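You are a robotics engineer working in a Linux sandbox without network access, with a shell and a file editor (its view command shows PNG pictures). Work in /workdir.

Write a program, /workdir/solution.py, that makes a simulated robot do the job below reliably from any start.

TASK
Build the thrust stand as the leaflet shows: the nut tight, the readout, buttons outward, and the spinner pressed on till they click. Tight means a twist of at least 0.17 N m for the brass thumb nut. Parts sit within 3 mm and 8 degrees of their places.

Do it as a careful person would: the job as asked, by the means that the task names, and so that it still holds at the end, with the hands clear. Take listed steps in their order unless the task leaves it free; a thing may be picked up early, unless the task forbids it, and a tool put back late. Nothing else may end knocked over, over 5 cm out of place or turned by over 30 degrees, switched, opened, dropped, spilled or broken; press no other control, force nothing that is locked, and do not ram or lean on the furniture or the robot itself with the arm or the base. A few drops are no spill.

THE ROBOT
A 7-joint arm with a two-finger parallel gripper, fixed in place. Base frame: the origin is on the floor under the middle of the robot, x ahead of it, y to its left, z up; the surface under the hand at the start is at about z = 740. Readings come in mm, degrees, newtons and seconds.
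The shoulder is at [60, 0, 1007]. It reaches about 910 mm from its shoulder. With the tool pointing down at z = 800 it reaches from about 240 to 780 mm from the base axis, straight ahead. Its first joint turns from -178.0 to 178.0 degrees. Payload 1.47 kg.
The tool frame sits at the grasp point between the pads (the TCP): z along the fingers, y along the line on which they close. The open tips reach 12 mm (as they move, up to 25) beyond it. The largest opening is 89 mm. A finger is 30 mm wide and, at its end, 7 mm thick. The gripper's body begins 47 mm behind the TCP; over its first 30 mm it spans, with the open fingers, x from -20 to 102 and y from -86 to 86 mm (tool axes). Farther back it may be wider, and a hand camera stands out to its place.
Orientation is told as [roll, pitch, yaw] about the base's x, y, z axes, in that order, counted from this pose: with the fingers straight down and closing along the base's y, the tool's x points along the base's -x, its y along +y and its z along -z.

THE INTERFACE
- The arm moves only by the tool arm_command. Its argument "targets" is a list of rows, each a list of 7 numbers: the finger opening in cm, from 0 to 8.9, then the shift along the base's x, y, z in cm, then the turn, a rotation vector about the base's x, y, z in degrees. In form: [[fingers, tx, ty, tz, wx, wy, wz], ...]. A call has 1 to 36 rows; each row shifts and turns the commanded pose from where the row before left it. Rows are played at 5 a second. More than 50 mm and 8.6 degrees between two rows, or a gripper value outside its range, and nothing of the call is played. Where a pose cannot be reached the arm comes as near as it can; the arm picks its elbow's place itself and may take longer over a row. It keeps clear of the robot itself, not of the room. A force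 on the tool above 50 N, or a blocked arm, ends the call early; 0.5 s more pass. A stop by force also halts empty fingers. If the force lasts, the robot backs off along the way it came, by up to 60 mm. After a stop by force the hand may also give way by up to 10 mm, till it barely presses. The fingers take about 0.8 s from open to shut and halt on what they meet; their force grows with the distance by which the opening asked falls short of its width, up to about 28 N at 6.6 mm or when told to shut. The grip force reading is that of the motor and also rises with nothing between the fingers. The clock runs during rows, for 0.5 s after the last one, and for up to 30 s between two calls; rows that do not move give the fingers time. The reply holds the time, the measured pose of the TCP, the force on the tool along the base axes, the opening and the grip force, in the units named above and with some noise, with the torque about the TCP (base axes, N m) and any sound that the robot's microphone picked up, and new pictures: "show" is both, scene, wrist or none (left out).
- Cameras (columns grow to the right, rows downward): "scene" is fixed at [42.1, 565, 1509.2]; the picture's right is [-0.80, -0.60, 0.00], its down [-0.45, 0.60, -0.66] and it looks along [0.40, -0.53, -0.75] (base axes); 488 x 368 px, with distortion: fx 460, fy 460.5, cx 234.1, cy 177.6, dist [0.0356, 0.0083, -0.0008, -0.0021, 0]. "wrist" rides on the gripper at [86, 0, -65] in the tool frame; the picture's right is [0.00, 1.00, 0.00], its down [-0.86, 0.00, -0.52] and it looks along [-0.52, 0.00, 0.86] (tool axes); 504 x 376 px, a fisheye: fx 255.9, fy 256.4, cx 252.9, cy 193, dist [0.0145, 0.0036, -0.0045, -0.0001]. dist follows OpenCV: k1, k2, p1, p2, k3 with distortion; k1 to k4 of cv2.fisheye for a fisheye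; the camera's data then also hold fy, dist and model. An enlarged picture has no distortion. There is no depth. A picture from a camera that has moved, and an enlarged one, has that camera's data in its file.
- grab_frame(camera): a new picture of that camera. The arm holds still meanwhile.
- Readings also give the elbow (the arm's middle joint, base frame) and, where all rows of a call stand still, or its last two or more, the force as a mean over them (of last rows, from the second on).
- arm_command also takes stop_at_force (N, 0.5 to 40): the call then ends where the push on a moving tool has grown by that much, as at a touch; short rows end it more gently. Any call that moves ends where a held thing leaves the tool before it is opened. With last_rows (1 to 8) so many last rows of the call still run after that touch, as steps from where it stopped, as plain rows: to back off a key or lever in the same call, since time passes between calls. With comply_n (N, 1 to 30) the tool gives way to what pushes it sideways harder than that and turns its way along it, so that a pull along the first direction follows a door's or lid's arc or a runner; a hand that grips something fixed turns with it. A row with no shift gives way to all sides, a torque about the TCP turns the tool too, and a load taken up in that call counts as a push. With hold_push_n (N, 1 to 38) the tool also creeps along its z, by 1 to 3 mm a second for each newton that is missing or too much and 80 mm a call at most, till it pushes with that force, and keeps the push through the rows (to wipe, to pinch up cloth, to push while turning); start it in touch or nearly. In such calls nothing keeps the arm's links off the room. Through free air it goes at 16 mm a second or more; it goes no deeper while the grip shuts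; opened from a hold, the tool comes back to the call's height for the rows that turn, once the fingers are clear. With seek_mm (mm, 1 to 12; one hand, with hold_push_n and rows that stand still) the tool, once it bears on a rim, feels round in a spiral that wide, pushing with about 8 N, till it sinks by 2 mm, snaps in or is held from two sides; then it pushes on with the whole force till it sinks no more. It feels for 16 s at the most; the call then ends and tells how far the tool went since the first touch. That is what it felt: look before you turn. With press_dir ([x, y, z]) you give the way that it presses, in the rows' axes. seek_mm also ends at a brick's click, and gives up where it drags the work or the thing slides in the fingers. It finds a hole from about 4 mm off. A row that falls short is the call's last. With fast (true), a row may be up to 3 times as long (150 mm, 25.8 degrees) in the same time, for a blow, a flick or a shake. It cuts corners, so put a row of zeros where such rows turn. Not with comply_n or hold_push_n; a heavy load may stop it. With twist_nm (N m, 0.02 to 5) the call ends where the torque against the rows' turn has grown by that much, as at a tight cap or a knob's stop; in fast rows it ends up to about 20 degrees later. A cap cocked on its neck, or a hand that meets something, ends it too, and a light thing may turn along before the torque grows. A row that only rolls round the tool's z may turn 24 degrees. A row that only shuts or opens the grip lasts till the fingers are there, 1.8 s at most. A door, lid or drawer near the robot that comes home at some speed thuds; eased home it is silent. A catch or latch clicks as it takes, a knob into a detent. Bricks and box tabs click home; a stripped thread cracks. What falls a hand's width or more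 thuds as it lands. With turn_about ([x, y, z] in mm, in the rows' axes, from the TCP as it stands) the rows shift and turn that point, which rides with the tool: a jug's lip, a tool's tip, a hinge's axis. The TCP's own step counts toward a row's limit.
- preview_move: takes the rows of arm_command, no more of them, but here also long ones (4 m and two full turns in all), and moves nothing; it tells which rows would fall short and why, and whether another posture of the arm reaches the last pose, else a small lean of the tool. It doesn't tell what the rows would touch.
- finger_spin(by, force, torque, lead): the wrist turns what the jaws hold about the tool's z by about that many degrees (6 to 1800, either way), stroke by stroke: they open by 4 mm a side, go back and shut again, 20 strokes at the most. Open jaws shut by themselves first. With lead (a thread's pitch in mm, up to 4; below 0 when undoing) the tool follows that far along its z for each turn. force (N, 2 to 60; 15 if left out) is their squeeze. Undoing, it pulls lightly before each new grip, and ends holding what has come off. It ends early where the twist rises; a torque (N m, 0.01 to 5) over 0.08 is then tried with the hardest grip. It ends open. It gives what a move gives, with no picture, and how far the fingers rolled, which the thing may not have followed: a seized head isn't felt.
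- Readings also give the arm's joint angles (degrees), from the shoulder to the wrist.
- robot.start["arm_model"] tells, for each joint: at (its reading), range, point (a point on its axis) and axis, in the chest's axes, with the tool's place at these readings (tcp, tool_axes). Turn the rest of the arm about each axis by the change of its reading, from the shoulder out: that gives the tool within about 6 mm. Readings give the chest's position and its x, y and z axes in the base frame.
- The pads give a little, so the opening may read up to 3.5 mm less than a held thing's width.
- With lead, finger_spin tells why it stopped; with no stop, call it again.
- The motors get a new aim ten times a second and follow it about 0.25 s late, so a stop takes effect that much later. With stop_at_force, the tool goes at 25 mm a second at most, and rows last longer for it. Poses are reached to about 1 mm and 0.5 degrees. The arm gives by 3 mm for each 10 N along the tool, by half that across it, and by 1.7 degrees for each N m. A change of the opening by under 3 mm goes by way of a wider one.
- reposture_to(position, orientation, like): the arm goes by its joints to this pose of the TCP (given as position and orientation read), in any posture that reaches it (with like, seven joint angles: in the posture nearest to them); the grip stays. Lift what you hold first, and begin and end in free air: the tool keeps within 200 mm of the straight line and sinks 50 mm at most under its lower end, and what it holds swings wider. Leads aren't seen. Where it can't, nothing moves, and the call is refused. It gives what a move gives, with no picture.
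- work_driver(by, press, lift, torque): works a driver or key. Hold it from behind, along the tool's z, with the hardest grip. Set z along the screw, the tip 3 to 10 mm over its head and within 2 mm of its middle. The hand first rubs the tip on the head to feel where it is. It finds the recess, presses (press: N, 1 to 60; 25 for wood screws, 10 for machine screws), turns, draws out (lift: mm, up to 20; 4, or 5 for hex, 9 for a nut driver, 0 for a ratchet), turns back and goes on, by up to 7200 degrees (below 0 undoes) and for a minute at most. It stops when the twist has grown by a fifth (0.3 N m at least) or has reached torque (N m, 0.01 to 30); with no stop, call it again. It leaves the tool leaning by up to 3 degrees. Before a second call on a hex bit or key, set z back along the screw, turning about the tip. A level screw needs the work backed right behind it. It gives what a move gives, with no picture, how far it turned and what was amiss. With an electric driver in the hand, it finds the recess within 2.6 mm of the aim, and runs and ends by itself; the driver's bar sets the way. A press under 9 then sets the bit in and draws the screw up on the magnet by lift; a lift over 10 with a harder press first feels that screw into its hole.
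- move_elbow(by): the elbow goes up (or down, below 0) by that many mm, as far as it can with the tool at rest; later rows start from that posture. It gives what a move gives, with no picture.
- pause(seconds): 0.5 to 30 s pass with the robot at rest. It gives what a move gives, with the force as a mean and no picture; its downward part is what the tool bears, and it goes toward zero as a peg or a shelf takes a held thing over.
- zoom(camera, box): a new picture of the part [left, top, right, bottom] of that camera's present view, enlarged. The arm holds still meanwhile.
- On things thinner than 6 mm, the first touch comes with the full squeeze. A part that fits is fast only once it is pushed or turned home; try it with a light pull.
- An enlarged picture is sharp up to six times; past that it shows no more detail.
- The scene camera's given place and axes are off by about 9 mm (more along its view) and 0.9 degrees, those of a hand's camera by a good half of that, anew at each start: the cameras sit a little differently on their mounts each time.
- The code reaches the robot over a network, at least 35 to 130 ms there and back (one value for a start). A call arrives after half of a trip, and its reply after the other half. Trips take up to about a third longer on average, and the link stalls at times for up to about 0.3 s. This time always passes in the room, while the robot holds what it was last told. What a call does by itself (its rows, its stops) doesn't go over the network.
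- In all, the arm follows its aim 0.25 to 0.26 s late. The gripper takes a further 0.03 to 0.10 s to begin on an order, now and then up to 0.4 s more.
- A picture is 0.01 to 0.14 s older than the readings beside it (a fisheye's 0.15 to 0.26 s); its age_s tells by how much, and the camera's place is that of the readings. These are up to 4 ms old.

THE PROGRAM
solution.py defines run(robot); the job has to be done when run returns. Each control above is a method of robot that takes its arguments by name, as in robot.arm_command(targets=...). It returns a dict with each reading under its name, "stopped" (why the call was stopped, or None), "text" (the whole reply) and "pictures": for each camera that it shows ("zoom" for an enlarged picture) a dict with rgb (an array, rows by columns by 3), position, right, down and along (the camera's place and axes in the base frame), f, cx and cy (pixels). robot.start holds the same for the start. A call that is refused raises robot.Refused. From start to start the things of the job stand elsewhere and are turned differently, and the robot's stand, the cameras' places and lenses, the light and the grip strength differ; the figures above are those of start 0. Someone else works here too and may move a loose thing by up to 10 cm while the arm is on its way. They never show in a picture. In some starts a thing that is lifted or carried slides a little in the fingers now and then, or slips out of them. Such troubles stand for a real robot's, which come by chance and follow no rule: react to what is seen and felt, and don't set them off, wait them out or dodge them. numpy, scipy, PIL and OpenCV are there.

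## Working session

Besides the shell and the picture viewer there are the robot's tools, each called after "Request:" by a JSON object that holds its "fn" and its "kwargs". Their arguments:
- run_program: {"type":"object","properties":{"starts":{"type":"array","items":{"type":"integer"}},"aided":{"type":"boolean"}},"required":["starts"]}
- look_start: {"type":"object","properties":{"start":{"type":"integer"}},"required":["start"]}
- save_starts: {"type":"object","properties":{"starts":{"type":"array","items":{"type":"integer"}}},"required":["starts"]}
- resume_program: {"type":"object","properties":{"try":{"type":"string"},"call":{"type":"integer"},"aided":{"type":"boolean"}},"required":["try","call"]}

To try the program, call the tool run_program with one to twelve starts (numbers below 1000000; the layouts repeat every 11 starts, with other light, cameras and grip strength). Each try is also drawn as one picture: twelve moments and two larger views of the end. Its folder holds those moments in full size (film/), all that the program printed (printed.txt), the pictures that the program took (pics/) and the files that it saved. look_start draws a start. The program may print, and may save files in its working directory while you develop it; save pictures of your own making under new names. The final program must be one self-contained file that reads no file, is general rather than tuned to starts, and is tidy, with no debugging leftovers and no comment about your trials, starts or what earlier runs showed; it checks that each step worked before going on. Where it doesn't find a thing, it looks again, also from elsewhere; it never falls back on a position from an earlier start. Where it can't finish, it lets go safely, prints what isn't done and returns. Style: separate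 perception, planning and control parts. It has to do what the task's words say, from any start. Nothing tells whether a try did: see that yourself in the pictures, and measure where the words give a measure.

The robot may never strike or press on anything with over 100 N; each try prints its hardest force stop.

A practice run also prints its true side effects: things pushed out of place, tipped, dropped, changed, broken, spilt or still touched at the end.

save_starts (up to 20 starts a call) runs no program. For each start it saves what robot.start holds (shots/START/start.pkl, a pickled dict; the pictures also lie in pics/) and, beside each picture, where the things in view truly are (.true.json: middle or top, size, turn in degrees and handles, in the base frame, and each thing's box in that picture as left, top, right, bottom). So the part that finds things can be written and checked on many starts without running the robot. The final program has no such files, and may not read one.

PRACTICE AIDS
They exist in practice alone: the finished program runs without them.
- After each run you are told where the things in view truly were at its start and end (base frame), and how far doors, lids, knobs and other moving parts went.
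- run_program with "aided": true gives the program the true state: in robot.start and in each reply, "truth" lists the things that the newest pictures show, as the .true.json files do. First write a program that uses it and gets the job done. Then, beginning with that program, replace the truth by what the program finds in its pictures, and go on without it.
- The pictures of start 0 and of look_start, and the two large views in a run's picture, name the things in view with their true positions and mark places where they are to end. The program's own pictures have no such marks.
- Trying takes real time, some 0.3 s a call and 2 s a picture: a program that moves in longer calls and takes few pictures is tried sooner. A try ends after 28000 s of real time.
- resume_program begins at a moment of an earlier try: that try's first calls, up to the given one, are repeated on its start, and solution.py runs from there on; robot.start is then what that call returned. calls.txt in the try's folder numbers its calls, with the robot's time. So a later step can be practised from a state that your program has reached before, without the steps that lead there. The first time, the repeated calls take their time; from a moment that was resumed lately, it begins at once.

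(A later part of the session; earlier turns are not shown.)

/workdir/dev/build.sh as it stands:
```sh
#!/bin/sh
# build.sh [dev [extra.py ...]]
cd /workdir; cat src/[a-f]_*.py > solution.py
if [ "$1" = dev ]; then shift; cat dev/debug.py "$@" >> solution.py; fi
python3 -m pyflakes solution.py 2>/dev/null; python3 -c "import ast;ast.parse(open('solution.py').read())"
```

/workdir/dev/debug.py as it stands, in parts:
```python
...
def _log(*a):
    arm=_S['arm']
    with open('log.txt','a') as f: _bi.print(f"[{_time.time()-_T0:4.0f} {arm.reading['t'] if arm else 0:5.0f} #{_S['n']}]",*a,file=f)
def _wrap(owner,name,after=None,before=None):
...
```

Request:
{"fn": "run_program", "kwargs": {"starts": [341,342,343,344,345,346,347,348,349,350,351], "aided": false}}

```text
start 341: the program ran to its end; ended at 676 s after 342 calls; force stops 0; side effects: none; picture: runs/033_start341/film.png
truly, at the start (base frame, mm): thrust stand base middle [450.0, 139.0, 778.0], turned -89.0 degrees; load cell middle [329.0, 239.0, 761.0], turned -110.0 degrees; motor post middle [348.0, 49.0, 783.0], turned 127.0 degrees; test motor middle [356.0, 126.0, 776.0], turned -88.0 degrees; green test propeller middle [542.0, -40.0, 757.0], turned -74.0 degrees; brass thumb nut middle [347.0, 376.0, 755.0], turned -140.0 degrees; spinner cap middle [480.0, -99.0, 760.0], turned 123.0 degrees; readout module middle [568.0, 170.0, 758.0], turned -97.0 degrees; grey work board middle [480.0, 139.0, 749.0], turned -89.0 degrees; thrust stand leaflet middle [763.0, 102.0, 873.0], turned -93.0 degrees; folded orange t-shirt middle [453.0, -315.0, 771.0], turned -89.0 degrees; folded orange t-shirt middle [462.0, -322.0, 750.0], turned -91.0 degrees; orange club t-shirt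 middle [779.0, -290.0, 775.0]
truly, at the end (base frame, mm): thrust stand base middle [450.0, 139.0, 778.0], turned -89.0 degrees; load cell middle [473.0, 147.0, 791.0], turned -89.0 degrees; motor post middle [473.0, 115.0, 831.0], turned -179.0 degrees; test motor middle [473.0, 115.0, 884.0], turned -179.0 degrees; green test propeller middle [473.0, 114.0, 899.0], turned -90.0 degrees; brass thumb nut middle [472.0, 179.0, 803.0], turned 103.0 degrees; spinner cap middle [473.0, 115.0, 917.0], turned 120.0 degrees; readout module middle [416.0, 159.0, 776.0], turned -89.0 degrees; grey work board middle [480.0, 139.0, 749.0], turned -89.0 degrees; thrust stand leaflet middle [763.0, 102.0, 873.0], turned -93.0 degrees
spinner: it is no longer where it was
The thrust stand is built.

start 342: the program ran to its end; ended at 819 s after 448 calls; force stops 0; side effects: none; picture: runs/033_start342/film.png
truly, at the start (base frame, mm): thrust stand base middle [530.0, 181.0, 778.0], turned -92.0 degrees; load cell middle [412.0, 133.0, 763.0], turned -135.0 degrees; motor post middle [640.0, 424.0, 783.0], turned 135.0 degrees; test motor middle [688.0, -63.0, 776.0], turned 119.0 degrees; green test propeller middle [612.0, -2.0, 757.0], turned -77.0 degrees; brass thumb nut middle [722.0, 300.0, 747.0], turned 30.0 degrees; spinner cap middle [564.0, -115.0, 752.0], turned -14.0 degrees; readout module middle [433.0, 430.0, 758.0], turned -77.0 degrees; folded orange t-shirt middle [553.0, -265.0, 771.0], turned -89.0 degrees; folded orange t-shirt middle [562.0, -272.0, 750.0], turned -91.0 degrees; grey work board middle [560.0, 180.0, 749.0], turned -92.0 degrees
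truly, at the end (base frame, mm): thrust stand base middle [530.0, 181.0, 778.0], turned -92.0 degrees; load cell middle [552.0, 188.0, 791.0], turned -92.0 degrees; motor post middle [551.0, 156.0, 831.0], turned 177.0 degrees; test motor middle [551.0, 157.0, 884.0], turned 177.0 degrees; green test propeller middle [551.0, 157.0, 899.0], turned -92.0 degrees; brass thumb nut middle [553.0, 220.0, 803.0], turned 142.0 degrees; spinner cap middle [551.0, 157.0, 917.0], turned 73.0 degrees; readout module middle [496.0, 203.0, 776.0], turned -93.0 degrees; grey work board middle [560.0, 180.0, 749.0], turned -92.0 degrees; thrust stand leaflet middle [880.0, 131.0, 873.0], turned -98.0 degrees
readout: stopped in row 10: the held thing left the tool; the commanded pose is now the measured one
thumb nut: stopped in row 6: the held thing left the tool; the commanded pose is now the measured one
thumb nut: it has slipped in the fingers
The thrust stand is built.

start 343: the program ran to its end; ended at 700 s after 361 calls; force stops 0; side effects: none; picture: runs/033_start343/film.png
truly, at the start (base frame, mm): thrust stand base middle [556.0, 230.0, 778.0], turned -87.0 degrees; load cell middle [567.0, 465.0, 763.0], turned 85.0 degrees; motor post middle [399.0, 169.0, 751.0], turned -163.0 degrees; test motor middle [493.0, 6.0, 776.0], turned -159.0 degrees; green test propeller middle [656.0, 56.0, 757.0], turned -72.0 degrees; brass thumb nut middle [558.0, 375.0, 755.0], turned -153.0 degrees; spinner cap middle [622.0, -72.0, 752.0], turned 172.0 degrees; readout module middle [493.0, 438.0, 758.0], turned -27.0 degrees; folded orange t-shirt middle [553.0, -215.0, 771.0], turned -89.0 degrees; folded orange t-shirt middle [562.0, -222.0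, 750.0], turned -91.0 degrees; grey work board middle [586.0, 232.0, 749.0], turned -87.0 degrees
truly, at the end (base frame, mm): thrust stand base middle [556.0, 230.0, 778.0], turned -87.0 degrees; load cell middle [577.0, 239.0, 791.0], turned -87.0 degrees; motor post middle [579.0, 207.0, 831.0], turned -87.0 degrees; test motor middle [579.0, 207.0, 884.0], turned -87.0 degrees; green test propeller middle [579.0, 207.0, 899.0], turned -87.0 degrees; brass thumb nut middle [575.0, 271.0, 803.0], turned -137.0 degrees; spinner cap middle [579.0, 207.0, 917.0], turned 115.0 degrees; readout module middle [520.0, 248.0, 776.0], turned -87.0 degrees; grey work board middle [586.0, 232.0, 749.0], turned -87.0 degrees; thrust stand leaflet middle [892.0, 254.0, 873.0], turned -93.0 degrees
The thrust stand is built.

start 344: the program ran to its end; ended at 706 s after 372 calls; force stops 0; side effects: none; picture: runs/033_start344/film.png
truly, at the start (base frame, mm): thrust stand base middle [554.0, 227.0, 778.0], turned -89.0 degrees; load cell middle [538.0, 396.0, 763.0], turned -87.0 degrees; motor post middle [699.0, 342.0, 783.0], turned 153.0 degrees; test motor middle [712.0, 23.0, 776.0], turned 132.0 degrees; green test propeller middle [647.0, 48.0, 757.0], turned -74.0 degrees; brass thumb nut middle [468.0, 532.0, 747.0], turned -87.0 degrees; spinner cap middle [699.0, 78.0, 760.0], turned 177.0 degrees; readout module middle [437.0, 324.0, 757.0], turned 0.0 degrees
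truly, at the end (base frame, mm): thrust stand base middle [554.0, 227.0, 778.0], turned -89.0 degrees; load cell middle [575.0, 235.0, 791.0], turned -89.0 degrees; motor post middle [576.0, 204.0, 831.0], turned 91.0 degrees; test motor middle [576.0, 204.0, 884.0], turned 91.0 degrees; green test propeller middle [576.0, 203.0, 899.0], turned -90.0 degrees; brass thumb nut middle [575.0, 267.0, 803.0], turned 6.0 degrees; spinner cap middle [576.0, 204.0, 917.0], turned 147.0 degrees; readout module middle [519.0, 246.0, 776.0], turned -89.0 degrees; grey work board middle [584.0, 227.0, 749.0], turned -89.0 degrees; thrust stand leaflet middle [888.0, 241.0, 873.0], turned -83.0 degrees
load cell: it is no longer where it was
The thrust stand is built.

start 345: the program ran to its end; ended at 690 s after 338 calls; force stops 0; side effects: none; picture: runs/033_start345/film.png
truly, at the start (base frame, mm): thrust stand base middle [483.0, 261.0, 778.0], turned -91.0 degrees; load cell middle [580.0, 489.0, 763.0], turned -70.0 degrees; motor post middle [467.0, 444.0, 783.0], turned 2.0 degrees; test motor middle [387.0, 421.0, 776.0], turned 35.0 degrees; green test propeller middle [568.0, 79.0, 757.0], turned -76.0 degrees; brass thumb nut middle [650.0, 401.0, 755.0], turned -27.0 degrees; spinner cap middle [474.0, 371.0, 760.0], turned 4.0 degrees; readout module middle [448.0, 537.0, 756.0], turned 58.0 degrees; folded orange t-shirt middle [503.0, -215.0, 771.0], turned -89.0 degrees; folded orange t-shirt middle [512.0, -222.0, 750.0], turned -91.0 degrees; grey work board middle [513.0, 260.0, 749.0], turned -91.0 degrees
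truly, at the end (base frame, mm): thrust stand base middle [483.0, 261.0, 778.0], turned -91.0 degrees; load cell middle [505.0, 268.0, 791.0], turned -91.0 degrees; motor post middle [505.0, 237.0, 831.0], turned 90.0 degrees; test motor middle [505.0, 237.0, 884.0], turned 0.0 degrees; green test propeller middle [505.0, 237.0, 899.0], turned -93.0 degrees; brass thumb nut middle [506.0, 300.0, 803.0], turned 92.0 degrees; spinner cap middle [505.0, 237.0, 917.0], turned -59.0 degrees; readout module middle [449.0, 282.0, 776.0], turned -91.0 degrees; grey work board middle [513.0, 260.0, 749.0], turned -91.0 degrees; thrust stand leaflet middle [812.0, 337.0, 873.0], turned -88.0 degrees
propeller: the fingers met something on the way to it
The thrust stand is built.

start 346: the program ran to its end; ended at 622 s after 315 calls; force stops 0; side effects: none; picture: runs/033_start346/film.png
truly, at the start (base frame, mm): thrust stand base middle [488.0, 134.0, 778.0], turned -91.0 degrees; load cell middle [433.0, 329.0, 763.0], turned 59.0 degrees; motor post middle [505.0, 247.0, 783.0], turned -140.0 degrees; test motor middle [593.0, -163.0, 768.0], turned -92.0 degrees; green test propeller middle [574.0, -48.0, 757.0], turned -76.0 degrees; brass thumb nut middle [560.0, 324.0, 755.0], turned -110.0 degrees; spinner cap middle [400.0, 229.0, 760.0], turned -36.0 degrees; readout module middle [569.0, 252.0, 758.0], turned 176.0 degrees; grey work board middle [518.0, 133.0, 749.0], turned -91.0 degrees
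truly, at the end (base frame, mm): thrust stand base middle [488.0, 134.0, 778.0], turned -91.0 degrees; load cell middle [510.0, 141.0, 791.0], turned -91.0 degrees; motor post middle [510.0, 109.0, 831.0], turned -91.0 degrees; test motor middle [510.0, 109.0, 884.0], turned -1.0 degrees; green test propeller middle [510.0, 110.0, 899.0], turned -91.0 degrees; brass thumb nut middle [511.0, 174.0, 803.0], turned -171.0 degrees; spinner cap middle [510.0, 109.0, 917.0], turned -10.0 degrees; readout module middle [455.0, 155.0, 776.0], turned -92.0 degrees; grey work board middle [518.0, 133.0, 749.0], turned -91.0 degrees; thrust stand leaflet middle [832.0, 98.0, 873.0], turned -97.0 degrees
The thrust stand is built.

start 347: the program ran to its end; ended at 789 s after 398 calls; force stops 0; side effects: none; picture: runs/033_start347/film.png
truly, at the start (base frame, mm): thrust stand base middle [642.0, 218.0, 778.0], turned -87.0 degrees; load cell middle [530.0, 383.0, 763.0], turned -156.0 degrees; motor post middle [676.0, 342.0, 783.0], turned 55.0 degrees; test motor middle [610.0, 20.0, 776.0], turned -117.0 degrees; green test propeller middle [740.0, 42.0, 757.0], turned -72.0 degrees; brass thumb nut middle [757.0, 441.0, 755.0], turned 71.0 degrees; spinner cap middle [541.0, 311.0, 760.0], turned -90.0 degrees; readout module middle [809.0, 372.0, 757.0], turned -70.0 degrees; folded orange t-shirt middle [653.0, -215.0, 771.0], turned -89.0 degrees; grey work board middle [672.0, 219.0, 749.0], turned -87.0 degrees; folded orange t-shirt middle [662.0, -222.0, 750.0], turned -91.0 degrees
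truly, at the end (base frame, mm): thrust stand base middle [642.0, 218.0, 778.0], turned -87.0 degrees; load cell middle [664.0, 227.0, 791.0], turned -87.0 degrees; motor post middle [665.0, 195.0, 831.0], turned -177.0 degrees; test motor middle [666.0, 195.0, 884.0], turned -177.0 degrees; green test propeller middle [666.0, 195.0, 899.0], turned -86.0 degrees; brass thumb nut middle [662.0, 259.0, 803.0], turned -105.0 degrees; spinner cap middle [666.0, 195.0, 917.0], turned -87.0 degrees; readout module middle [607.0, 236.0, 776.0], turned -87.0 degrees; grey work board middle [672.0, 219.0, 749.0], turned -87.0 degrees; thrust stand leaflet middle [987.0, 328.0, 873.0], turned -83.0 degrees
load cell: it is no longer where it was
The thrust stand is built.

start 348: the program ran to its end; ended at 918 s after 486 calls; force stops 0; side effects: none; picture: runs/033_start348/film.png
truly, at the start (base frame, mm): thrust stand base middle [590.0, 185.0, 778.0], turned -90.0 degrees; load cell middle [788.0, 352.0, 751.0], turned 91.0 degrees; motor post middle [460.0, 398.0, 775.0], turned 154.0 degrees; test motor middle [623.0, -14.0, 776.0], turned 167.0 degrees; green test propeller middle [680.0, 5.0, 757.0], turned -75.0 degrees; brass thumb nut middle [483.0, 323.0, 755.0], turned 82.0 degrees; spinner cap middle [783.0, 41.0, 752.0], turned -153.0 degrees; readout module middle [491.0, 464.0, 755.0], turned 157.0 degrees; folded orange t-shirt middle [603.0, -265.0, 771.0], turned -89.0 degrees; folded orange t-shirt middle [612.0, -272.0, 750.0], turned -91.0 degrees
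truly, at the end (base frame, mm): thrust stand base middle [590.0, 185.0, 778.0], turned -90.0 degrees; load cell middle [612.0, 193.0, 791.0], turned -90.0 degrees; motor post middle [612.0, 161.0, 831.0], turned 90.0 degrees; test motor middle [612.0, 162.0, 884.0], turned -88.0 degrees; green test propeller middle [613.0, 162.0, 899.0], turned -90.0 degrees; brass thumb nut middle [612.0, 225.0, 803.0], turned 144.0 degrees; spinner cap middle [612.0, 162.0, 917.0], turned -91.0 degrees; readout module middle [556.0, 205.0, 776.0], turned -90.0 degrees; grey work board middle [620.0, 185.0, 749.0], turned -90.0 degrees; thrust stand leaflet middle [926.0, 170.0, 873.0], turned -88.0 degrees
readout: it is no longer where it was
The thrust stand is built.

start 349: the program ran to its end; ended at 594 s after 304 calls; force stops 0; side effects: none; picture: runs/033_start349/film.png
truly, at the start (base frame, mm): thrust stand base middle [440.0, 135.0, 778.0], turned -90.0 degrees; load cell middle [349.0, 332.0, 763.0], turned 77.0 degrees; motor post middle [634.0, 205.0, 775.0], turned -171.0 degrees; test motor middle [332.0, 204.0, 776.0], turned -54.0 degrees; green test propeller middle [530.0, -45.0, 757.0], turned -75.0 degrees; brass thumb nut middle [565.0, 367.0, 755.0], turned -17.0 degrees; spinner cap middle [446.0, -18.0, 760.0], turned 103.0 degrees; readout module middle [372.0, 429.0, 750.0], turned -137.0 degrees; grey work board middle [470.0, 135.0, 749.0], turned -90.0 degrees
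truly, at the end (base frame, mm): thrust stand base middle [440.0, 135.0, 778.0], turned -90.0 degrees; load cell middle [462.0, 143.0, 791.0], turned -90.0 degrees; motor post middle [461.0, 111.0, 831.0], turned 179.0 degrees; test motor middle [461.0, 111.0, 884.0], turned 0.0 degrees; green test propeller middle [461.0, 111.0, 899.0], turned -90.0 degrees; brass thumb nut middle [462.0, 175.0, 803.0], turned -7.0 degrees; spinner cap middle [461.0, 111.0, 917.0], turned -134.0 degrees; readout module middle [406.0, 155.0, 776.0], turned -90.0 degrees; grey work board middle [470.0, 135.0, 749.0], turned -90.0 degrees; thrust stand leaflet middle [792.0, 83.0, 873.0], turned -82.0 degrees
The thrust stand is built.

start 350: the program ran to its end; ended at 632 s after 315 calls; force stops 0; side effects: none; picture: runs/033_start350/film.png
truly, at the start (base frame, mm): thrust stand base middle [545.0, 90.0, 778.0], turned -87.0 degrees; load cell middle [583.0, 386.0, 755.0], turned -169.0 degrees; motor post middle [514.0, 337.0, 783.0], turned 53.0 degrees; test motor middle [551.0, -74.0, 776.0], turned 21.0 degrees; green test propeller middle [643.0, -86.0, 757.0], turned -72.0 degrees; brass thumb nut middle [441.0, 196.0, 755.0], turned -52.0 degrees; spinner cap middle [438.0, 137.0, 760.0], turned 159.0 degrees; readout module middle [461.0, 306.0, 758.0], turned 87.0 degrees; folded orange t-shirt middle [553.0, -365.0, 771.0], turned -89.0 degrees; folded orange t-shirt middle [562.0, -372.0, 750.0], turned -91.0 degrees
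truly, at the end (base frame, mm): thrust stand base middle [545.0, 90.0, 778.0], turned -87.0 degrees; load cell middle [566.0, 98.0, 791.0], turned -87.0 degrees; motor post middle [568.0, 67.0, 831.0], turned -87.0 degrees; test motor middle [568.0, 66.0, 884.0], turned -177.0 degrees; green test propeller middle [568.0, 67.0, 899.0], turned -88.0 degrees; brass thumb nut middle [565.0, 131.0, 803.0], turned -107.0 degrees; spinner cap middle [568.0, 67.0, 918.0], turned 134.0 degrees; readout module middle [510.0, 108.0, 776.0], turned -87.0 degrees; grey work board middle [575.0, 91.0, 749.0], turned -87.0 degrees; thrust stand leaflet middle [852.0, 76.0, 873.0], turned -89.0 degrees
The thrust stand is built.

start 351: the program ran to its end; ended at 608 s after 308 calls; force stops 0; side effects: none; picture: runs/033_start351/film.png
truly, at the start (base frame, mm): thrust stand base middle [440.0, 85.0, 778.0], turned -90.0 degrees; load cell middle [534.0, 346.0, 764.0], turned 87.0 degrees; motor post middle [325.0, 361.0, 775.0], turned 27.0 degrees; test motor middle [342.0, 210.0, 776.0], turned 18.0 degrees; green test propeller middle [530.0, -95.0, 757.0], turned -75.0 degrees; brass thumb nut middle [299.0, 301.0, 747.0], turned -97.0 degrees; spinner cap middle [306.0, -26.0, 752.0], turned -141.0 degrees; readout module middle [608.0, 241.0, 758.0], turned 5.0 degrees; grey work board middle [470.0, 85.0, 749.0], turned -90.0 degrees; thrust stand leaflet middle [749.0, -15.0, 873.0], turned -89.0 degrees
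truly, at the end (base frame, mm): thrust stand base middle [440.0, 85.0, 778.0], turned -90.0 degrees; load cell middle [462.0, 93.0, 791.0], turned -90.0 degrees; motor post middle [462.0, 61.0, 831.0], turned -180.0 degrees; test motor middle [462.0, 61.0, 884.0], turned 90.0 degrees; green test propeller middle [462.0, 61.0, 899.0], turned -91.0 degrees; brass thumb nut middle [462.0, 125.0, 803.0], turned -36.0 degrees; spinner cap middle [462.0, 61.0, 917.0], turned -141.0 degrees; readout module middle [406.0, 105.0, 776.0], turned -90.0 degrees; grey work board middle [470.0, 85.0, 749.0], turned -90.0 degrees; thrust stand leaflet middle [749.0, -15.0, 873.0], turned -89.0 degrees
The thrust stand is built.
```

```bash
cd /workdir; ls runs/033_start342 | head; head -c 1200 runs/033_start342/calls.txt; echo; grep -n -i "finger_spin" runs/033_start34[12]/calls.txt | cut -c1-400; grep -c -i "snap\|click" runs/033_start*/calls.txt
```

```text
calls.txt
film
film.png
pics
printed.txt
solution.py
1 1.0 s arm_command
2 2.5 s arm_command
3 5.9 s reposture_to
4 7.9 s arm_command
5 8.8 s arm_command
6 8.9 s zoom
7 10.1 s arm_command
8 12.6 s arm_command
9 13.6 s arm_command
10 13.6 s zoom
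11 15.4 s arm_command
12 16.4 s arm_command
13 16.4 s zoom
14 18.3 s arm_command
15 19.3 s arm_command
16 20.4 s move_elbow
17 20.4 s zoom
18 22.4 s arm_command
19 23.4 s arm_command
20 23.4 s zoom
21 25.2 s arm_command
22 26.1 s arm_command
23 26.2 s zoom
24 31.0 s arm_command
25 31.9 s arm_command
26 31.9 s zoom
27 35.5 s arm_command
28 36.5 s arm_command
29 36.5 s zoom
30 38.5 s arm_command
31 39.5 s arm_command
32 39.5 s zoom
33 41.5 s arm_command
34 42.5 s arm_command
35 42.5 s zoom
36 44.5 s arm_command
37 45.4 s arm_command
38 45.5 s zoom
39 49.4 s arm_command
40 50.4 s arm_command
41 50.4 s zoom
42 52.4 s arm_command
43 53.4 s arm_command
44 53.4 s zoom
45 56.6 s arm_command
46 57.6 s arm_command
47 57.6 s zoom
48 60.8 s arm_command
49 61.8 s arm_command
50 61.8 s zoom
51 63.8 s arm_command
52 64.7 s arm_command
53 65.8 s move_elbow
54 65.9 s zoom
55 68.7 s arm_command
56 69.6 s arm_command
57 69.7 s zoom
58 83.8 s arm_command
59 84.7 s arm_command
60 86.0 s move_elbow
61 86.1 s zoom
6
runs/033_start341/calls.txt:150:150 304.5 s finger_spin
runs/033_start341/calls.txt:151:151 379.5 s finger_spin
runs/033_start342/calls.txt:256:256 452.0 s finger_spin
runs/033_start342/calls.txt:257:257 527.4 s finger_spin
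runs/033_start341/calls.txt:0
runs/033_start342/calls.txt:0
runs/033_start343/calls.txt:0
runs/033_start344/calls.txt:0
runs/033_start345/calls.txt:0
runs/033_start346/calls.txt:0
runs/033_start347/calls.txt:0
runs/033_start348/calls.txt:0
runs/033_start349/calls.txt:0
runs/033_start350/calls.txt:0
runs/033_start351/calls.txt:0
```

View /workdir/runs/033_start342/film.png

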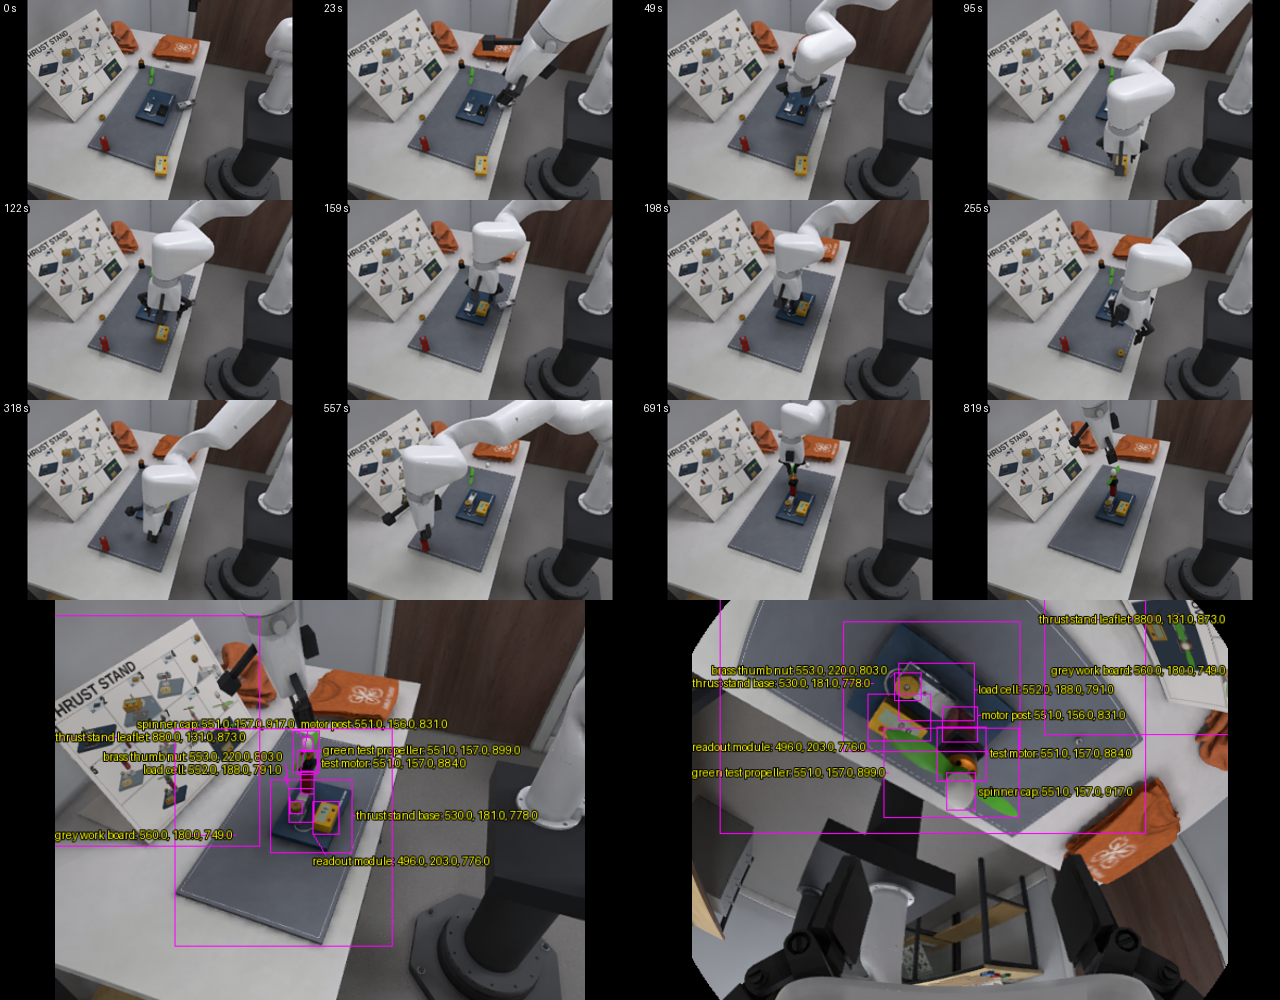

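View /workdir/runs/033_start350/film.png

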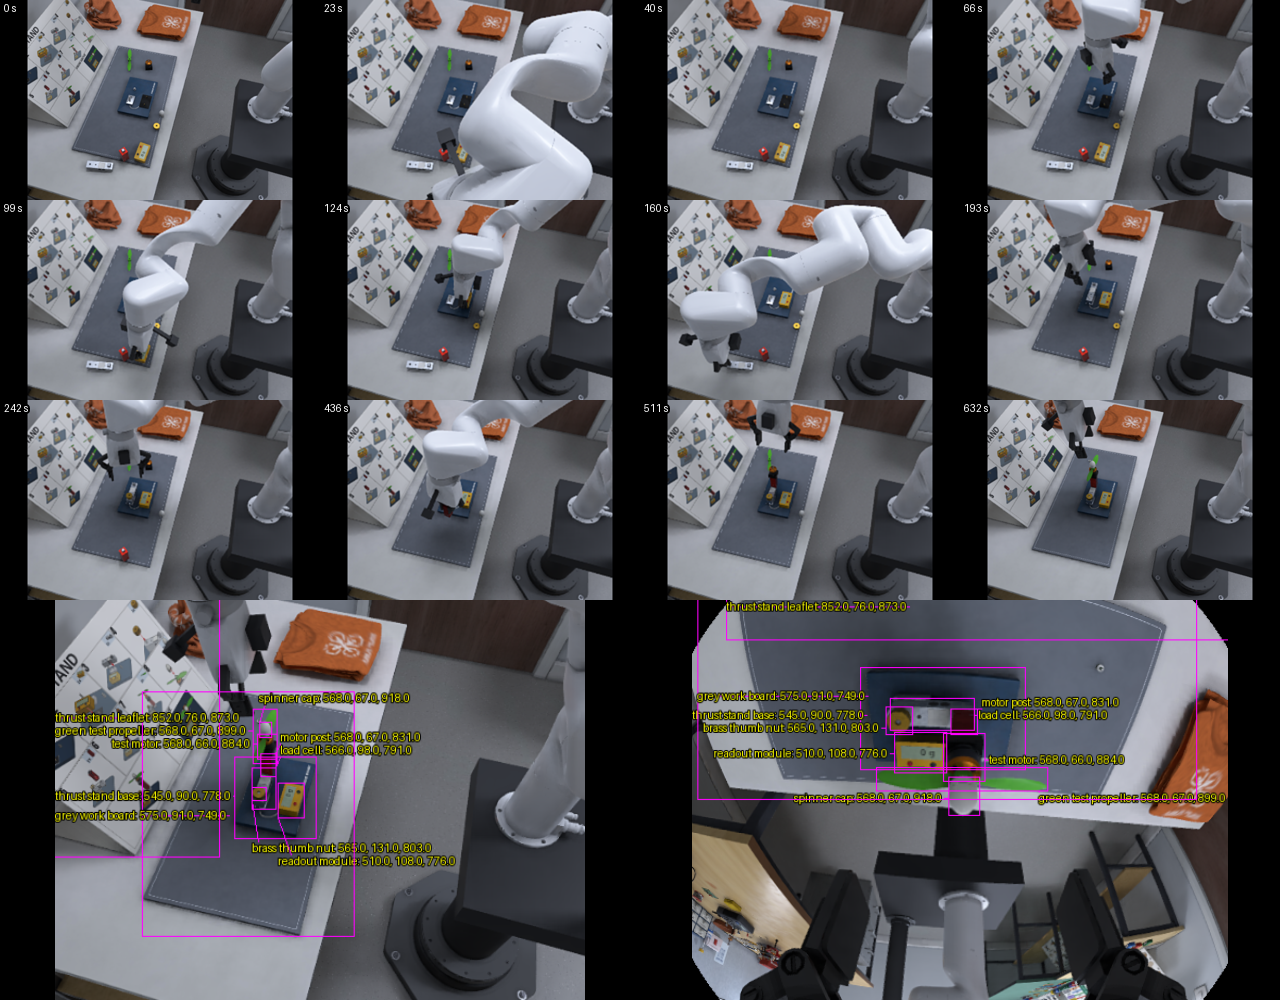

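```bash
cd /workdir; cp solution.py dev/final_033.py; cat > dev/twistlog.py <<'E'

_wrap(Arm,'spin',lambda r,self,*a:_log('SPIN',r,self.reading['text'][:700].replace('\n',' | ')))
E
sh dev/build.sh dev dev/twistlog.py; tail -2 solution.py
```

```text
_wrap(Arm,'spin',lambda r,self,*a:_log('SPIN',r,self.reading['text'][:700].replace('\n',' | ')))
```

Request:
{"fn": "run_program", "kwargs": {"starts": [4521,4522,4523,4524,4525,4526,4527,4528,4529,4530,4531], "aided": false}}

```text
start 4521: the program ran to its end; ended at 746 s after 380 calls; force stops 0; side effects: none; picture: runs/034_start4521/film.png
truly, at the start (base frame, mm): thrust stand base middle [450.0, 139.0, 778.0], turned -89.0 degrees; load cell middle [329.0, 239.0, 761.0], turned -110.0 degrees; motor post middle [348.0, 49.0, 783.0], turned 127.0 degrees; test motor middle [356.0, 126.0, 776.0], turned -88.0 degrees; green test propeller middle [542.0, -40.0, 757.0], turned -74.0 degrees; brass thumb nut middle [347.0, 376.0, 755.0], turned -140.0 degrees; spinner cap middle [480.0, -99.0, 760.0], turned 123.0 degrees; readout module middle [568.0, 170.0, 758.0], turned -97.0 degrees; folded orange t-shirt middle [453.0, -315.0, 771.0], turned -89.0 degrees; folded orange t-shirt middle [462.0, -322.0, 750.0], turned -91.0 degrees
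truly, at the end (base frame, mm): thrust stand base middle [450.0, 139.0, 778.0], turned -89.0 degrees; load cell middle [472.0, 147.0, 791.0], turned -89.0 degrees; motor post middle [472.0, 115.0, 831.0], turned -90.0 degrees; test motor middle [472.0, 115.0, 884.0], turned 179.0 degrees; green test propeller middle [473.0, 115.0, 899.0], turned -88.0 degrees; brass thumb nut middle [472.0, 179.0, 803.0], turned -95.0 degrees; spinner cap middle [472.0, 115.0, 917.0], turned -92.0 degrees; readout module middle [416.0, 159.0, 776.0], turned -90.0 degrees; grey work board middle [480.0, 139.0, 749.0], turned -89.0 degrees; thrust stand leaflet middle [763.0, 102.0, 873.0], turned -93.0 degrees
thumb nut: the fingers did not close on it
The thrust stand is built.

start 4522: the program ran to its end; ended at 749 s after 381 calls; force stops 0; side effects: none; picture: runs/034_start4522/film.png
truly, at the start (base frame, mm): thrust stand base middle [530.0, 181.0, 778.0], turned -92.0 degrees; load cell middle [412.0, 133.0, 763.0], turned -135.0 degrees; motor post middle [640.0, 424.0, 783.0], turned 135.0 degrees; test motor middle [688.0, -63.0, 776.0], turned 119.0 degrees; green test propeller middle [612.0, -2.0, 757.0], turned -77.0 degrees; brass thumb nut middle [722.0, 300.0, 747.0], turned 30.0 degrees; spinner cap middle [564.0, -115.0, 752.0], turned -14.0 degrees; readout module middle [433.0, 430.0, 758.0], turned -77.0 degrees; grey work board middle [560.0, 180.0, 749.0], turned -92.0 degrees
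truly, at the end (base frame, mm): thrust stand base middle [530.0, 181.0, 778.0], turned -92.0 degrees; load cell middle [552.0, 188.0, 791.0], turned -92.0 degrees; motor post middle [551.0, 156.0, 831.0], turned 178.0 degrees; test motor middle [551.0, 156.0, 884.0], turned -92.0 degrees; green test propeller middle [551.0, 156.0, 899.0], turned -92.0 degrees; brass thumb nut middle [553.0, 221.0, 803.0], turned 2.0 degrees; spinner cap middle [551.0, 156.0, 917.0], turned -106.0 degrees; readout module middle [496.0, 203.0, 776.0], turned -92.0 degrees; grey work board middle [560.0, 180.0, 749.0], turned -92.0 degrees; thrust stand leaflet middle [880.0, 131.0, 873.0], turned -98.0 degrees
thumb nut: it has slipped in the fingers
The thrust stand is built.

start 4523: the program ran to its end; ended at 706 s after 341 calls; force stops 0; side effects: none; picture: runs/034_start4523/film.png
truly, at the start (base frame, mm): thrust stand base middle [556.0, 230.0, 778.0], turned -87.0 degrees; load cell middle [567.0, 465.0, 763.0], turned 85.0 degrees; motor post middle [399.0, 169.0, 751.0], turned -163.0 degrees; test motor middle [493.0, 6.0, 776.0], turned -159.0 degrees; green test propeller middle [656.0, 56.0, 757.0], turned -72.0 degrees; brass thumb nut middle [558.0, 375.0, 755.0], turned -153.0 degrees; spinner cap middle [622.0, -72.0, 752.0], turned 172.0 degrees; readout module middle [493.0, 438.0, 758.0], turned -27.0 degrees; grey work board middle [586.0, 232.0, 749.0], turned -87.0 degrees
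truly, at the end (base frame, mm): thrust stand base middle [556.0, 230.0, 778.0], turned -87.0 degrees; load cell middle [577.0, 239.0, 791.0], turned -87.0 degrees; motor post middle [578.0, 207.0, 831.0], turned -177.0 degrees; test motor middle [578.0, 207.0, 884.0], turned 2.0 degrees; green test propeller middle [579.0, 208.0, 899.0], turned -86.0 degrees; brass thumb nut middle [575.0, 271.0, 803.0], turned 93.0 degrees; spinner cap middle [578.0, 207.0, 917.0], turned 173.0 degrees; readout module middle [520.0, 248.0, 776.0], turned -87.0 degrees; grey work board middle [586.0, 232.0, 749.0], turned -87.0 degrees; thrust stand leaflet middle [892.0, 254.0, 873.0], turned -93.0 degrees
The thrust stand is built.

start 4524: the program ran to its end; ended at 971 s after 525 calls; force stops 0; side effects: none; picture: runs/034_start4524/film.png
truly, at the start (base frame, mm): thrust stand base middle [554.0, 227.0, 778.0], turned -89.0 degrees; load cell middle [538.0, 396.0, 763.0], turned -87.0 degrees; motor post middle [699.0, 342.0, 783.0], turned 153.0 degrees; test motor middle [712.0, 23.0, 776.0], turned 132.0 degrees; green test propeller middle [647.0, 48.0, 757.0], turned -74.0 degrees; brass thumb nut middle [468.0, 532.0, 747.0], turned -87.0 degrees; spinner cap middle [699.0, 78.0, 760.0], turned 177.0 degrees; readout module middle [437.0, 324.0, 757.0], turned 0.0 degrees; grey work board middle [584.0, 227.0, 749.0], turned -89.0 degrees
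truly, at the end (base frame, mm): thrust stand base middle [554.0, 227.0, 778.0], turned -89.0 degrees; load cell middle [576.0, 235.0, 791.0], turned -89.0 degrees; motor post middle [576.0, 203.0, 831.0], turned -180.0 degrees; test motor middle [576.0, 203.0, 884.0], turned -180.0 degrees; green test propeller middle [576.0, 203.0, 899.0], turned -90.0 degrees; brass thumb nut middle [576.0, 267.0, 803.0], turned 0.0 degrees; spinner cap middle [576.0, 203.0, 917.0], turned -56.0 degrees; readout module middle [520.0, 246.0, 776.0], turned -89.0 degrees; grey work board middle [584.0, 227.0, 749.0], turned -89.0 degrees; thrust stand leaflet middle [888.0, 241.0, 873.0], turned -83.0 degrees
thumb nut: stopped in row 9: the held thing left the tool; the commanded pose is now the measured one
motor post: stopped in row 9: the held thing left the tool; the commanded pose is now the measured one
motor: it is no longer where it was
propeller: it has slipped in the fingers
propeller: stopped in row 7: the held thing left the tool; the commanded pose is now the measured one
spinner: stopped in row 7: the held thing left the tool; the commanded pose is now the measured one
The thrust stand is built.

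start 4525: the program ran to its end; ended at 709 s after 374 calls; force stops 0; side effects: none; picture: runs/034_start4525/film.png
truly, at the start (base frame, mm): thrust stand base middle [483.0, 261.0, 778.0], turned -91.0 degrees; load cell middle [580.0, 489.0, 763.0], turned -70.0 degrees; motor post middle [467.0, 444.0, 783.0], turned 2.0 degrees; test motor middle [387.0, 421.0, 776.0], turned 35.0 degrees; green test propeller middle [568.0, 79.0, 757.0], turned -76.0 degrees; brass thumb nut middle [650.0, 401.0, 755.0], turned -27.0 degrees; spinner cap middle [474.0, 371.0, 760.0], turned 4.0 degrees; readout module middle [448.0, 537.0, 756.0], turned 58.0 degrees; grey work board middle [513.0, 260.0, 749.0], turned -91.0 degrees
truly, at the end (base frame, mm): thrust stand base middle [483.0, 261.0, 778.0], turned -91.0 degrees; load cell middle [505.0, 268.0, 791.0], turned -91.0 degrees; motor post middle [505.0, 236.0, 831.0], turned -91.0 degrees; test motor middle [505.0, 236.0, 884.0], turned -91.0 degrees; green test propeller middle [505.0, 236.0, 899.0], turned -90.0 degrees; brass thumb nut middle [506.0, 300.0, 803.0], turned 157.0 degrees; spinner cap middle [505.0, 236.0, 917.0], turned -78.0 degrees; readout module middle [449.0, 282.0, 776.0], turned -91.0 degrees; grey work board middle [513.0, 260.0, 749.0], turned -91.0 degrees; thrust stand leaflet middle [812.0, 337.0, 873.0], turned -88.0 degrees
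spinner: it has slipped in the fingers
The thrust stand is built.

start 4526: the program ran to its end; ended at 769 s after 402 calls; force stops 0; side effects: none; picture: runs/034_start4526/film.png
truly, at the start (base frame, mm): thrust stand base middle [488.0, 134.0, 778.0], turned -91.0 degrees; load cell middle [433.0, 329.0, 763.0], turned 59.0 degrees; motor post middle [505.0, 247.0, 783.0], turned -140.0 degrees; test motor middle [593.0, -163.0, 768.0], turned -92.0 degrees; green test propeller middle [574.0, -48.0, 757.0], turned -76.0 degrees; brass thumb nut middle [560.0, 324.0, 755.0], turned -110.0 degrees; spinner cap middle [400.0, 229.0, 760.0], turned -36.0 degrees; readout module middle [569.0, 252.0, 758.0], turned 176.0 degrees
truly, at the end (base frame, mm): thrust stand base middle [488.0, 134.0, 778.0], turned -91.0 degrees; load cell middle [510.0, 142.0, 791.0], turned -91.0 degrees; motor post middle [509.0, 110.0, 831.0], turned -91.0 degrees; test motor middle [510.0, 110.0, 884.0], turned -2.0 degrees; green test propeller middle [510.0, 110.0, 899.0], turned -91.0 degrees; brass thumb nut middle [511.0, 174.0, 803.0], turned 119.0 degrees; spinner cap middle [510.0, 110.0, 917.0], turned -34.0 degrees; readout module middle [454.0, 155.0, 776.0], turned -91.0 degrees; grey work board middle [518.0, 133.0, 749.0], turned -91.0 degrees; thrust stand leaflet middle [832.0, 98.0, 873.0], turned -97.0 degrees
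thumb nut: the fingers did not close on it
thumb nut: it has slipped in the fingers
The thrust stand is built.

start 4527: the program ran to its end; ended at 791 s after 403 calls; force stops 0; side effects: none; picture: runs/034_start4527/film.png
truly, at the start (base frame, mm): thrust stand base middle [642.0, 218.0, 778.0], turned -87.0 degrees; load cell middle [530.0, 383.0, 763.0], turned -156.0 degrees; motor post middle [676.0, 342.0, 783.0], turned 55.0 degrees; test motor middle [610.0, 20.0, 776.0], turned -117.0 degrees; green test propeller middle [740.0, 42.0, 757.0], turned -72.0 degrees; brass thumb nut middle [757.0, 441.0, 755.0], turned 71.0 degrees; spinner cap middle [541.0, 311.0, 760.0], turned -90.0 degrees; readout module middle [809.0, 372.0, 757.0], turned -70.0 degrees; grey work board middle [672.0, 219.0, 749.0], turned -87.0 degrees
truly, at the end (base frame, mm): thrust stand base middle [642.0, 218.0, 778.0], turned -87.0 degrees; load cell middle [664.0, 226.0, 791.0], turned -88.0 degrees; motor post middle [665.0, 195.0, 831.0], turned -178.0 degrees; test motor middle [665.0, 195.0, 884.0], turned -178.0 degrees; green test propeller middle [665.0, 195.0, 899.0], turned -87.0 degrees; brass thumb nut middle [662.0, 259.0, 803.0], turned 72.0 degrees; spinner cap middle [665.0, 195.0, 918.0], turned -86.0 degrees; readout module middle [607.0, 236.0, 776.0], turned -87.0 degrees; grey work board middle [672.0, 219.0, 749.0], turned -87.0 degrees; thrust stand leaflet middle [987.0, 328.0, 873.0], turned -83.0 degrees
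motor: it has slipped in the fingers
The thrust stand is built.

start 4528: the program ran to its end; ended at 1066 s after 554 calls; force stops 0; side effects: none; picture: runs/034_start4528/film.png
truly, at the start (base frame, mm): thrust stand base middle [590.0, 185.0, 778.0], turned -90.0 degrees; load cell middle [788.0, 352.0, 751.0], turned 91.0 degrees; motor post middle [460.0, 398.0, 775.0], turned 154.0 degrees; test motor middle [623.0, -14.0, 776.0], turned 167.0 degrees; green test propeller middle [680.0, 5.0, 757.0], turned -75.0 degrees; brass thumb nut middle [483.0, 323.0, 755.0], turned 82.0 degrees; spinner cap middle [783.0, 41.0, 752.0], turned -153.0 degrees; readout module middle [491.0, 464.0, 755.0], turned 157.0 degrees; folded orange t-shirt middle [603.0, -265.0, 771.0], turned -89.0 degrees; folded orange t-shirt middle [612.0, -272.0, 750.0], turned -91.0 degrees
truly, at the end (base frame, mm): thrust stand base middle [590.0, 185.0, 778.0], turned -90.0 degrees; load cell middle [612.0, 193.0, 791.0], turned -90.0 degrees; motor post middle [612.0, 161.0, 831.0], turned -90.0 degrees; test motor middle [612.0, 161.0, 884.0], turned -89.0 degrees; green test propeller middle [612.0, 161.0, 899.0], turned -90.0 degrees; brass thumb nut middle [612.0, 225.0, 803.0], turned -63.0 degrees; spinner cap middle [612.0, 161.0, 917.0], turned 116.0 degrees; readout module middle [556.0, 205.0, 776.0], turned -90.0 degrees; grey work board middle [620.0, 185.0, 749.0], turned -90.0 degrees; thrust stand leaflet middle [926.0, 170.0, 873.0], turned -88.0 degrees
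load cell: it is no longer where it was
load cell: stopped in row 9: the held thing left the tool; the commanded pose is now the measured one
load cell: stopped in row 9: the held thing left the tool; the commanded pose is now the measured one
The thrust stand is built.

start 4529: the program ran to its end; ended at 675 s after 337 calls; force stops 0; side effects: none; picture: runs/034_start4529/film.png
truly, at the start (base frame, mm): thrust stand base middle [440.0, 135.0, 778.0], turned -90.0 degrees; load cell middle [349.0, 332.0, 763.0], turned 77.0 degrees; motor post middle [634.0, 205.0, 775.0], turned -171.0 degrees; test motor middle [332.0, 204.0, 776.0], turned -54.0 degrees; green test propeller middle [530.0, -45.0, 757.0], turned -75.0 degrees; brass thumb nut middle [565.0, 367.0, 755.0], turned -17.0 degrees; spinner cap middle [446.0, -18.0, 760.0], turned 103.0 degrees; readout module middle [372.0, 429.0, 750.0], turned -137.0 degrees; grey work board middle [470.0, 135.0, 749.0], turned -90.0 degrees; folded orange t-shirt middle [453.0, -315.0, 771.0], turned -89.0 degrees
truly, at the end (base frame, mm): thrust stand base middle [440.0, 135.0, 778.0], turned -90.0 degrees; load cell middle [462.0, 143.0, 791.0], turned -90.0 degrees; motor post middle [462.0, 111.0, 831.0], turned -90.0 degrees; test motor middle [462.0, 111.0, 884.0], turned 1.0 degrees; green test propeller middle [462.0, 111.0, 899.0], turned -90.0 degrees; brass thumb nut middle [462.0, 175.0, 803.0], turned 164.0 degrees; spinner cap middle [462.0, 111.0, 917.0], turned -129.0 degrees; readout module middle [406.0, 155.0, 776.0], turned -90.0 degrees; grey work board middle [470.0, 135.0, 749.0], turned -90.0 degrees; thrust stand leaflet middle [792.0, 83.0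, 873.0], turned -82.0 degrees
load cell: it is no longer where it was
The thrust stand is built.

start 4530: the program ran to its end; ended at 660 s after 313 calls; force stops 0; side effects: none; picture: runs/034_start4530/film.png
truly, at the start (base frame, mm): thrust stand base middle [545.0, 90.0, 778.0], turned -87.0 degrees; load cell middle [583.0, 386.0, 755.0], turned -169.0 degrees; motor post middle [514.0, 337.0, 783.0], turned 53.0 degrees; test motor middle [551.0, -74.0, 776.0], turned 21.0 degrees; green test propeller middle [643.0, -86.0, 757.0], turned -72.0 degrees; brass thumb nut middle [441.0, 196.0, 755.0], turned -52.0 degrees; spinner cap middle [438.0, 137.0, 760.0], turned 159.0 degrees; readout module middle [461.0, 306.0, 758.0], turned 87.0 degrees; grey work board middle [575.0, 91.0, 749.0], turned -87.0 degrees; folded orange t-shirt middle [553.0, -365.0, 771.0], turned -89.0 degrees; folded orange t-shirt middle [562.0, -372.0, 750.0], turned -91.0 degrees
truly, at the end (base frame, mm): thrust stand base middle [545.0, 90.0, 778.0], turned -87.0 degrees; load cell middle [567.0, 99.0, 791.0], turned -87.0 degrees; motor post middle [568.0, 67.0, 831.0], turned -87.0 degrees; test motor middle [568.0, 67.0, 884.0], turned -178.0 degrees; green test propeller middle [568.0, 67.0, 899.0], turned -87.0 degrees; brass thumb nut middle [565.0, 131.0, 803.0], turned -137.0 degrees; spinner cap middle [568.0, 67.0, 917.0], turned 42.0 degrees; readout module middle [510.0, 108.0, 776.0], turned -87.0 degrees; grey work board middle [575.0, 91.0, 749.0], turned -87.0 degrees; thrust stand leaflet middle [852.0, 76.0, 873.0], turned -89.0 degrees
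The thrust stand is built.

start 4531: the program ran to its end; ended at 669 s after 320 calls; force stops 0; side effects: none; picture: runs/034_start4531/film.png
truly, at the start (base frame, mm): thrust stand base middle [440.0, 85.0, 778.0], turned -90.0 degrees; load cell middle [534.0, 346.0, 764.0], turned 87.0 degrees; motor post middle [325.0, 361.0, 775.0], turned 27.0 degrees; test motor middle [342.0, 210.0, 776.0], turned 18.0 degrees; green test propeller middle [530.0, -95.0, 757.0], turned -75.0 degrees; brass thumb nut middle [299.0, 301.0, 747.0], turned -97.0 degrees; spinner cap middle [306.0, -26.0, 752.0], turned -141.0 degrees; readout module middle [608.0, 241.0, 758.0], turned 5.0 degrees; folded orange t-shirt middle [453.0, -365.0, 771.0], turned -89.0 degrees; folded orange t-shirt middle [462.0, -372.0, 750.0], turned -91.0 degrees
truly, at the end (base frame, mm): thrust stand base middle [440.0, 85.0, 778.0], turned -90.0 degrees; load cell middle [462.0, 93.0, 791.0], turned -90.0 degrees; motor post middle [462.0, 61.0, 831.0], turned -180.0 degrees; test motor middle [462.0, 61.0, 884.0], turned 179.0 degrees; green test propeller middle [462.0, 61.0, 899.0], turned -89.0 degrees; brass thumb nut middle [462.0, 125.0, 803.0], turned -32.0 degrees; spinner cap middle [462.0, 61.0, 917.0], turned 159.0 degrees; readout module middle [406.0, 105.0, 776.0], turned -91.0 degrees; grey work board middle [470.0, 85.0, 749.0], turned -90.0 degrees; thrust stand leaflet middle [749.0, -15.0, 873.0], turned -89.0 degrees
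The thrust stand is built.
```

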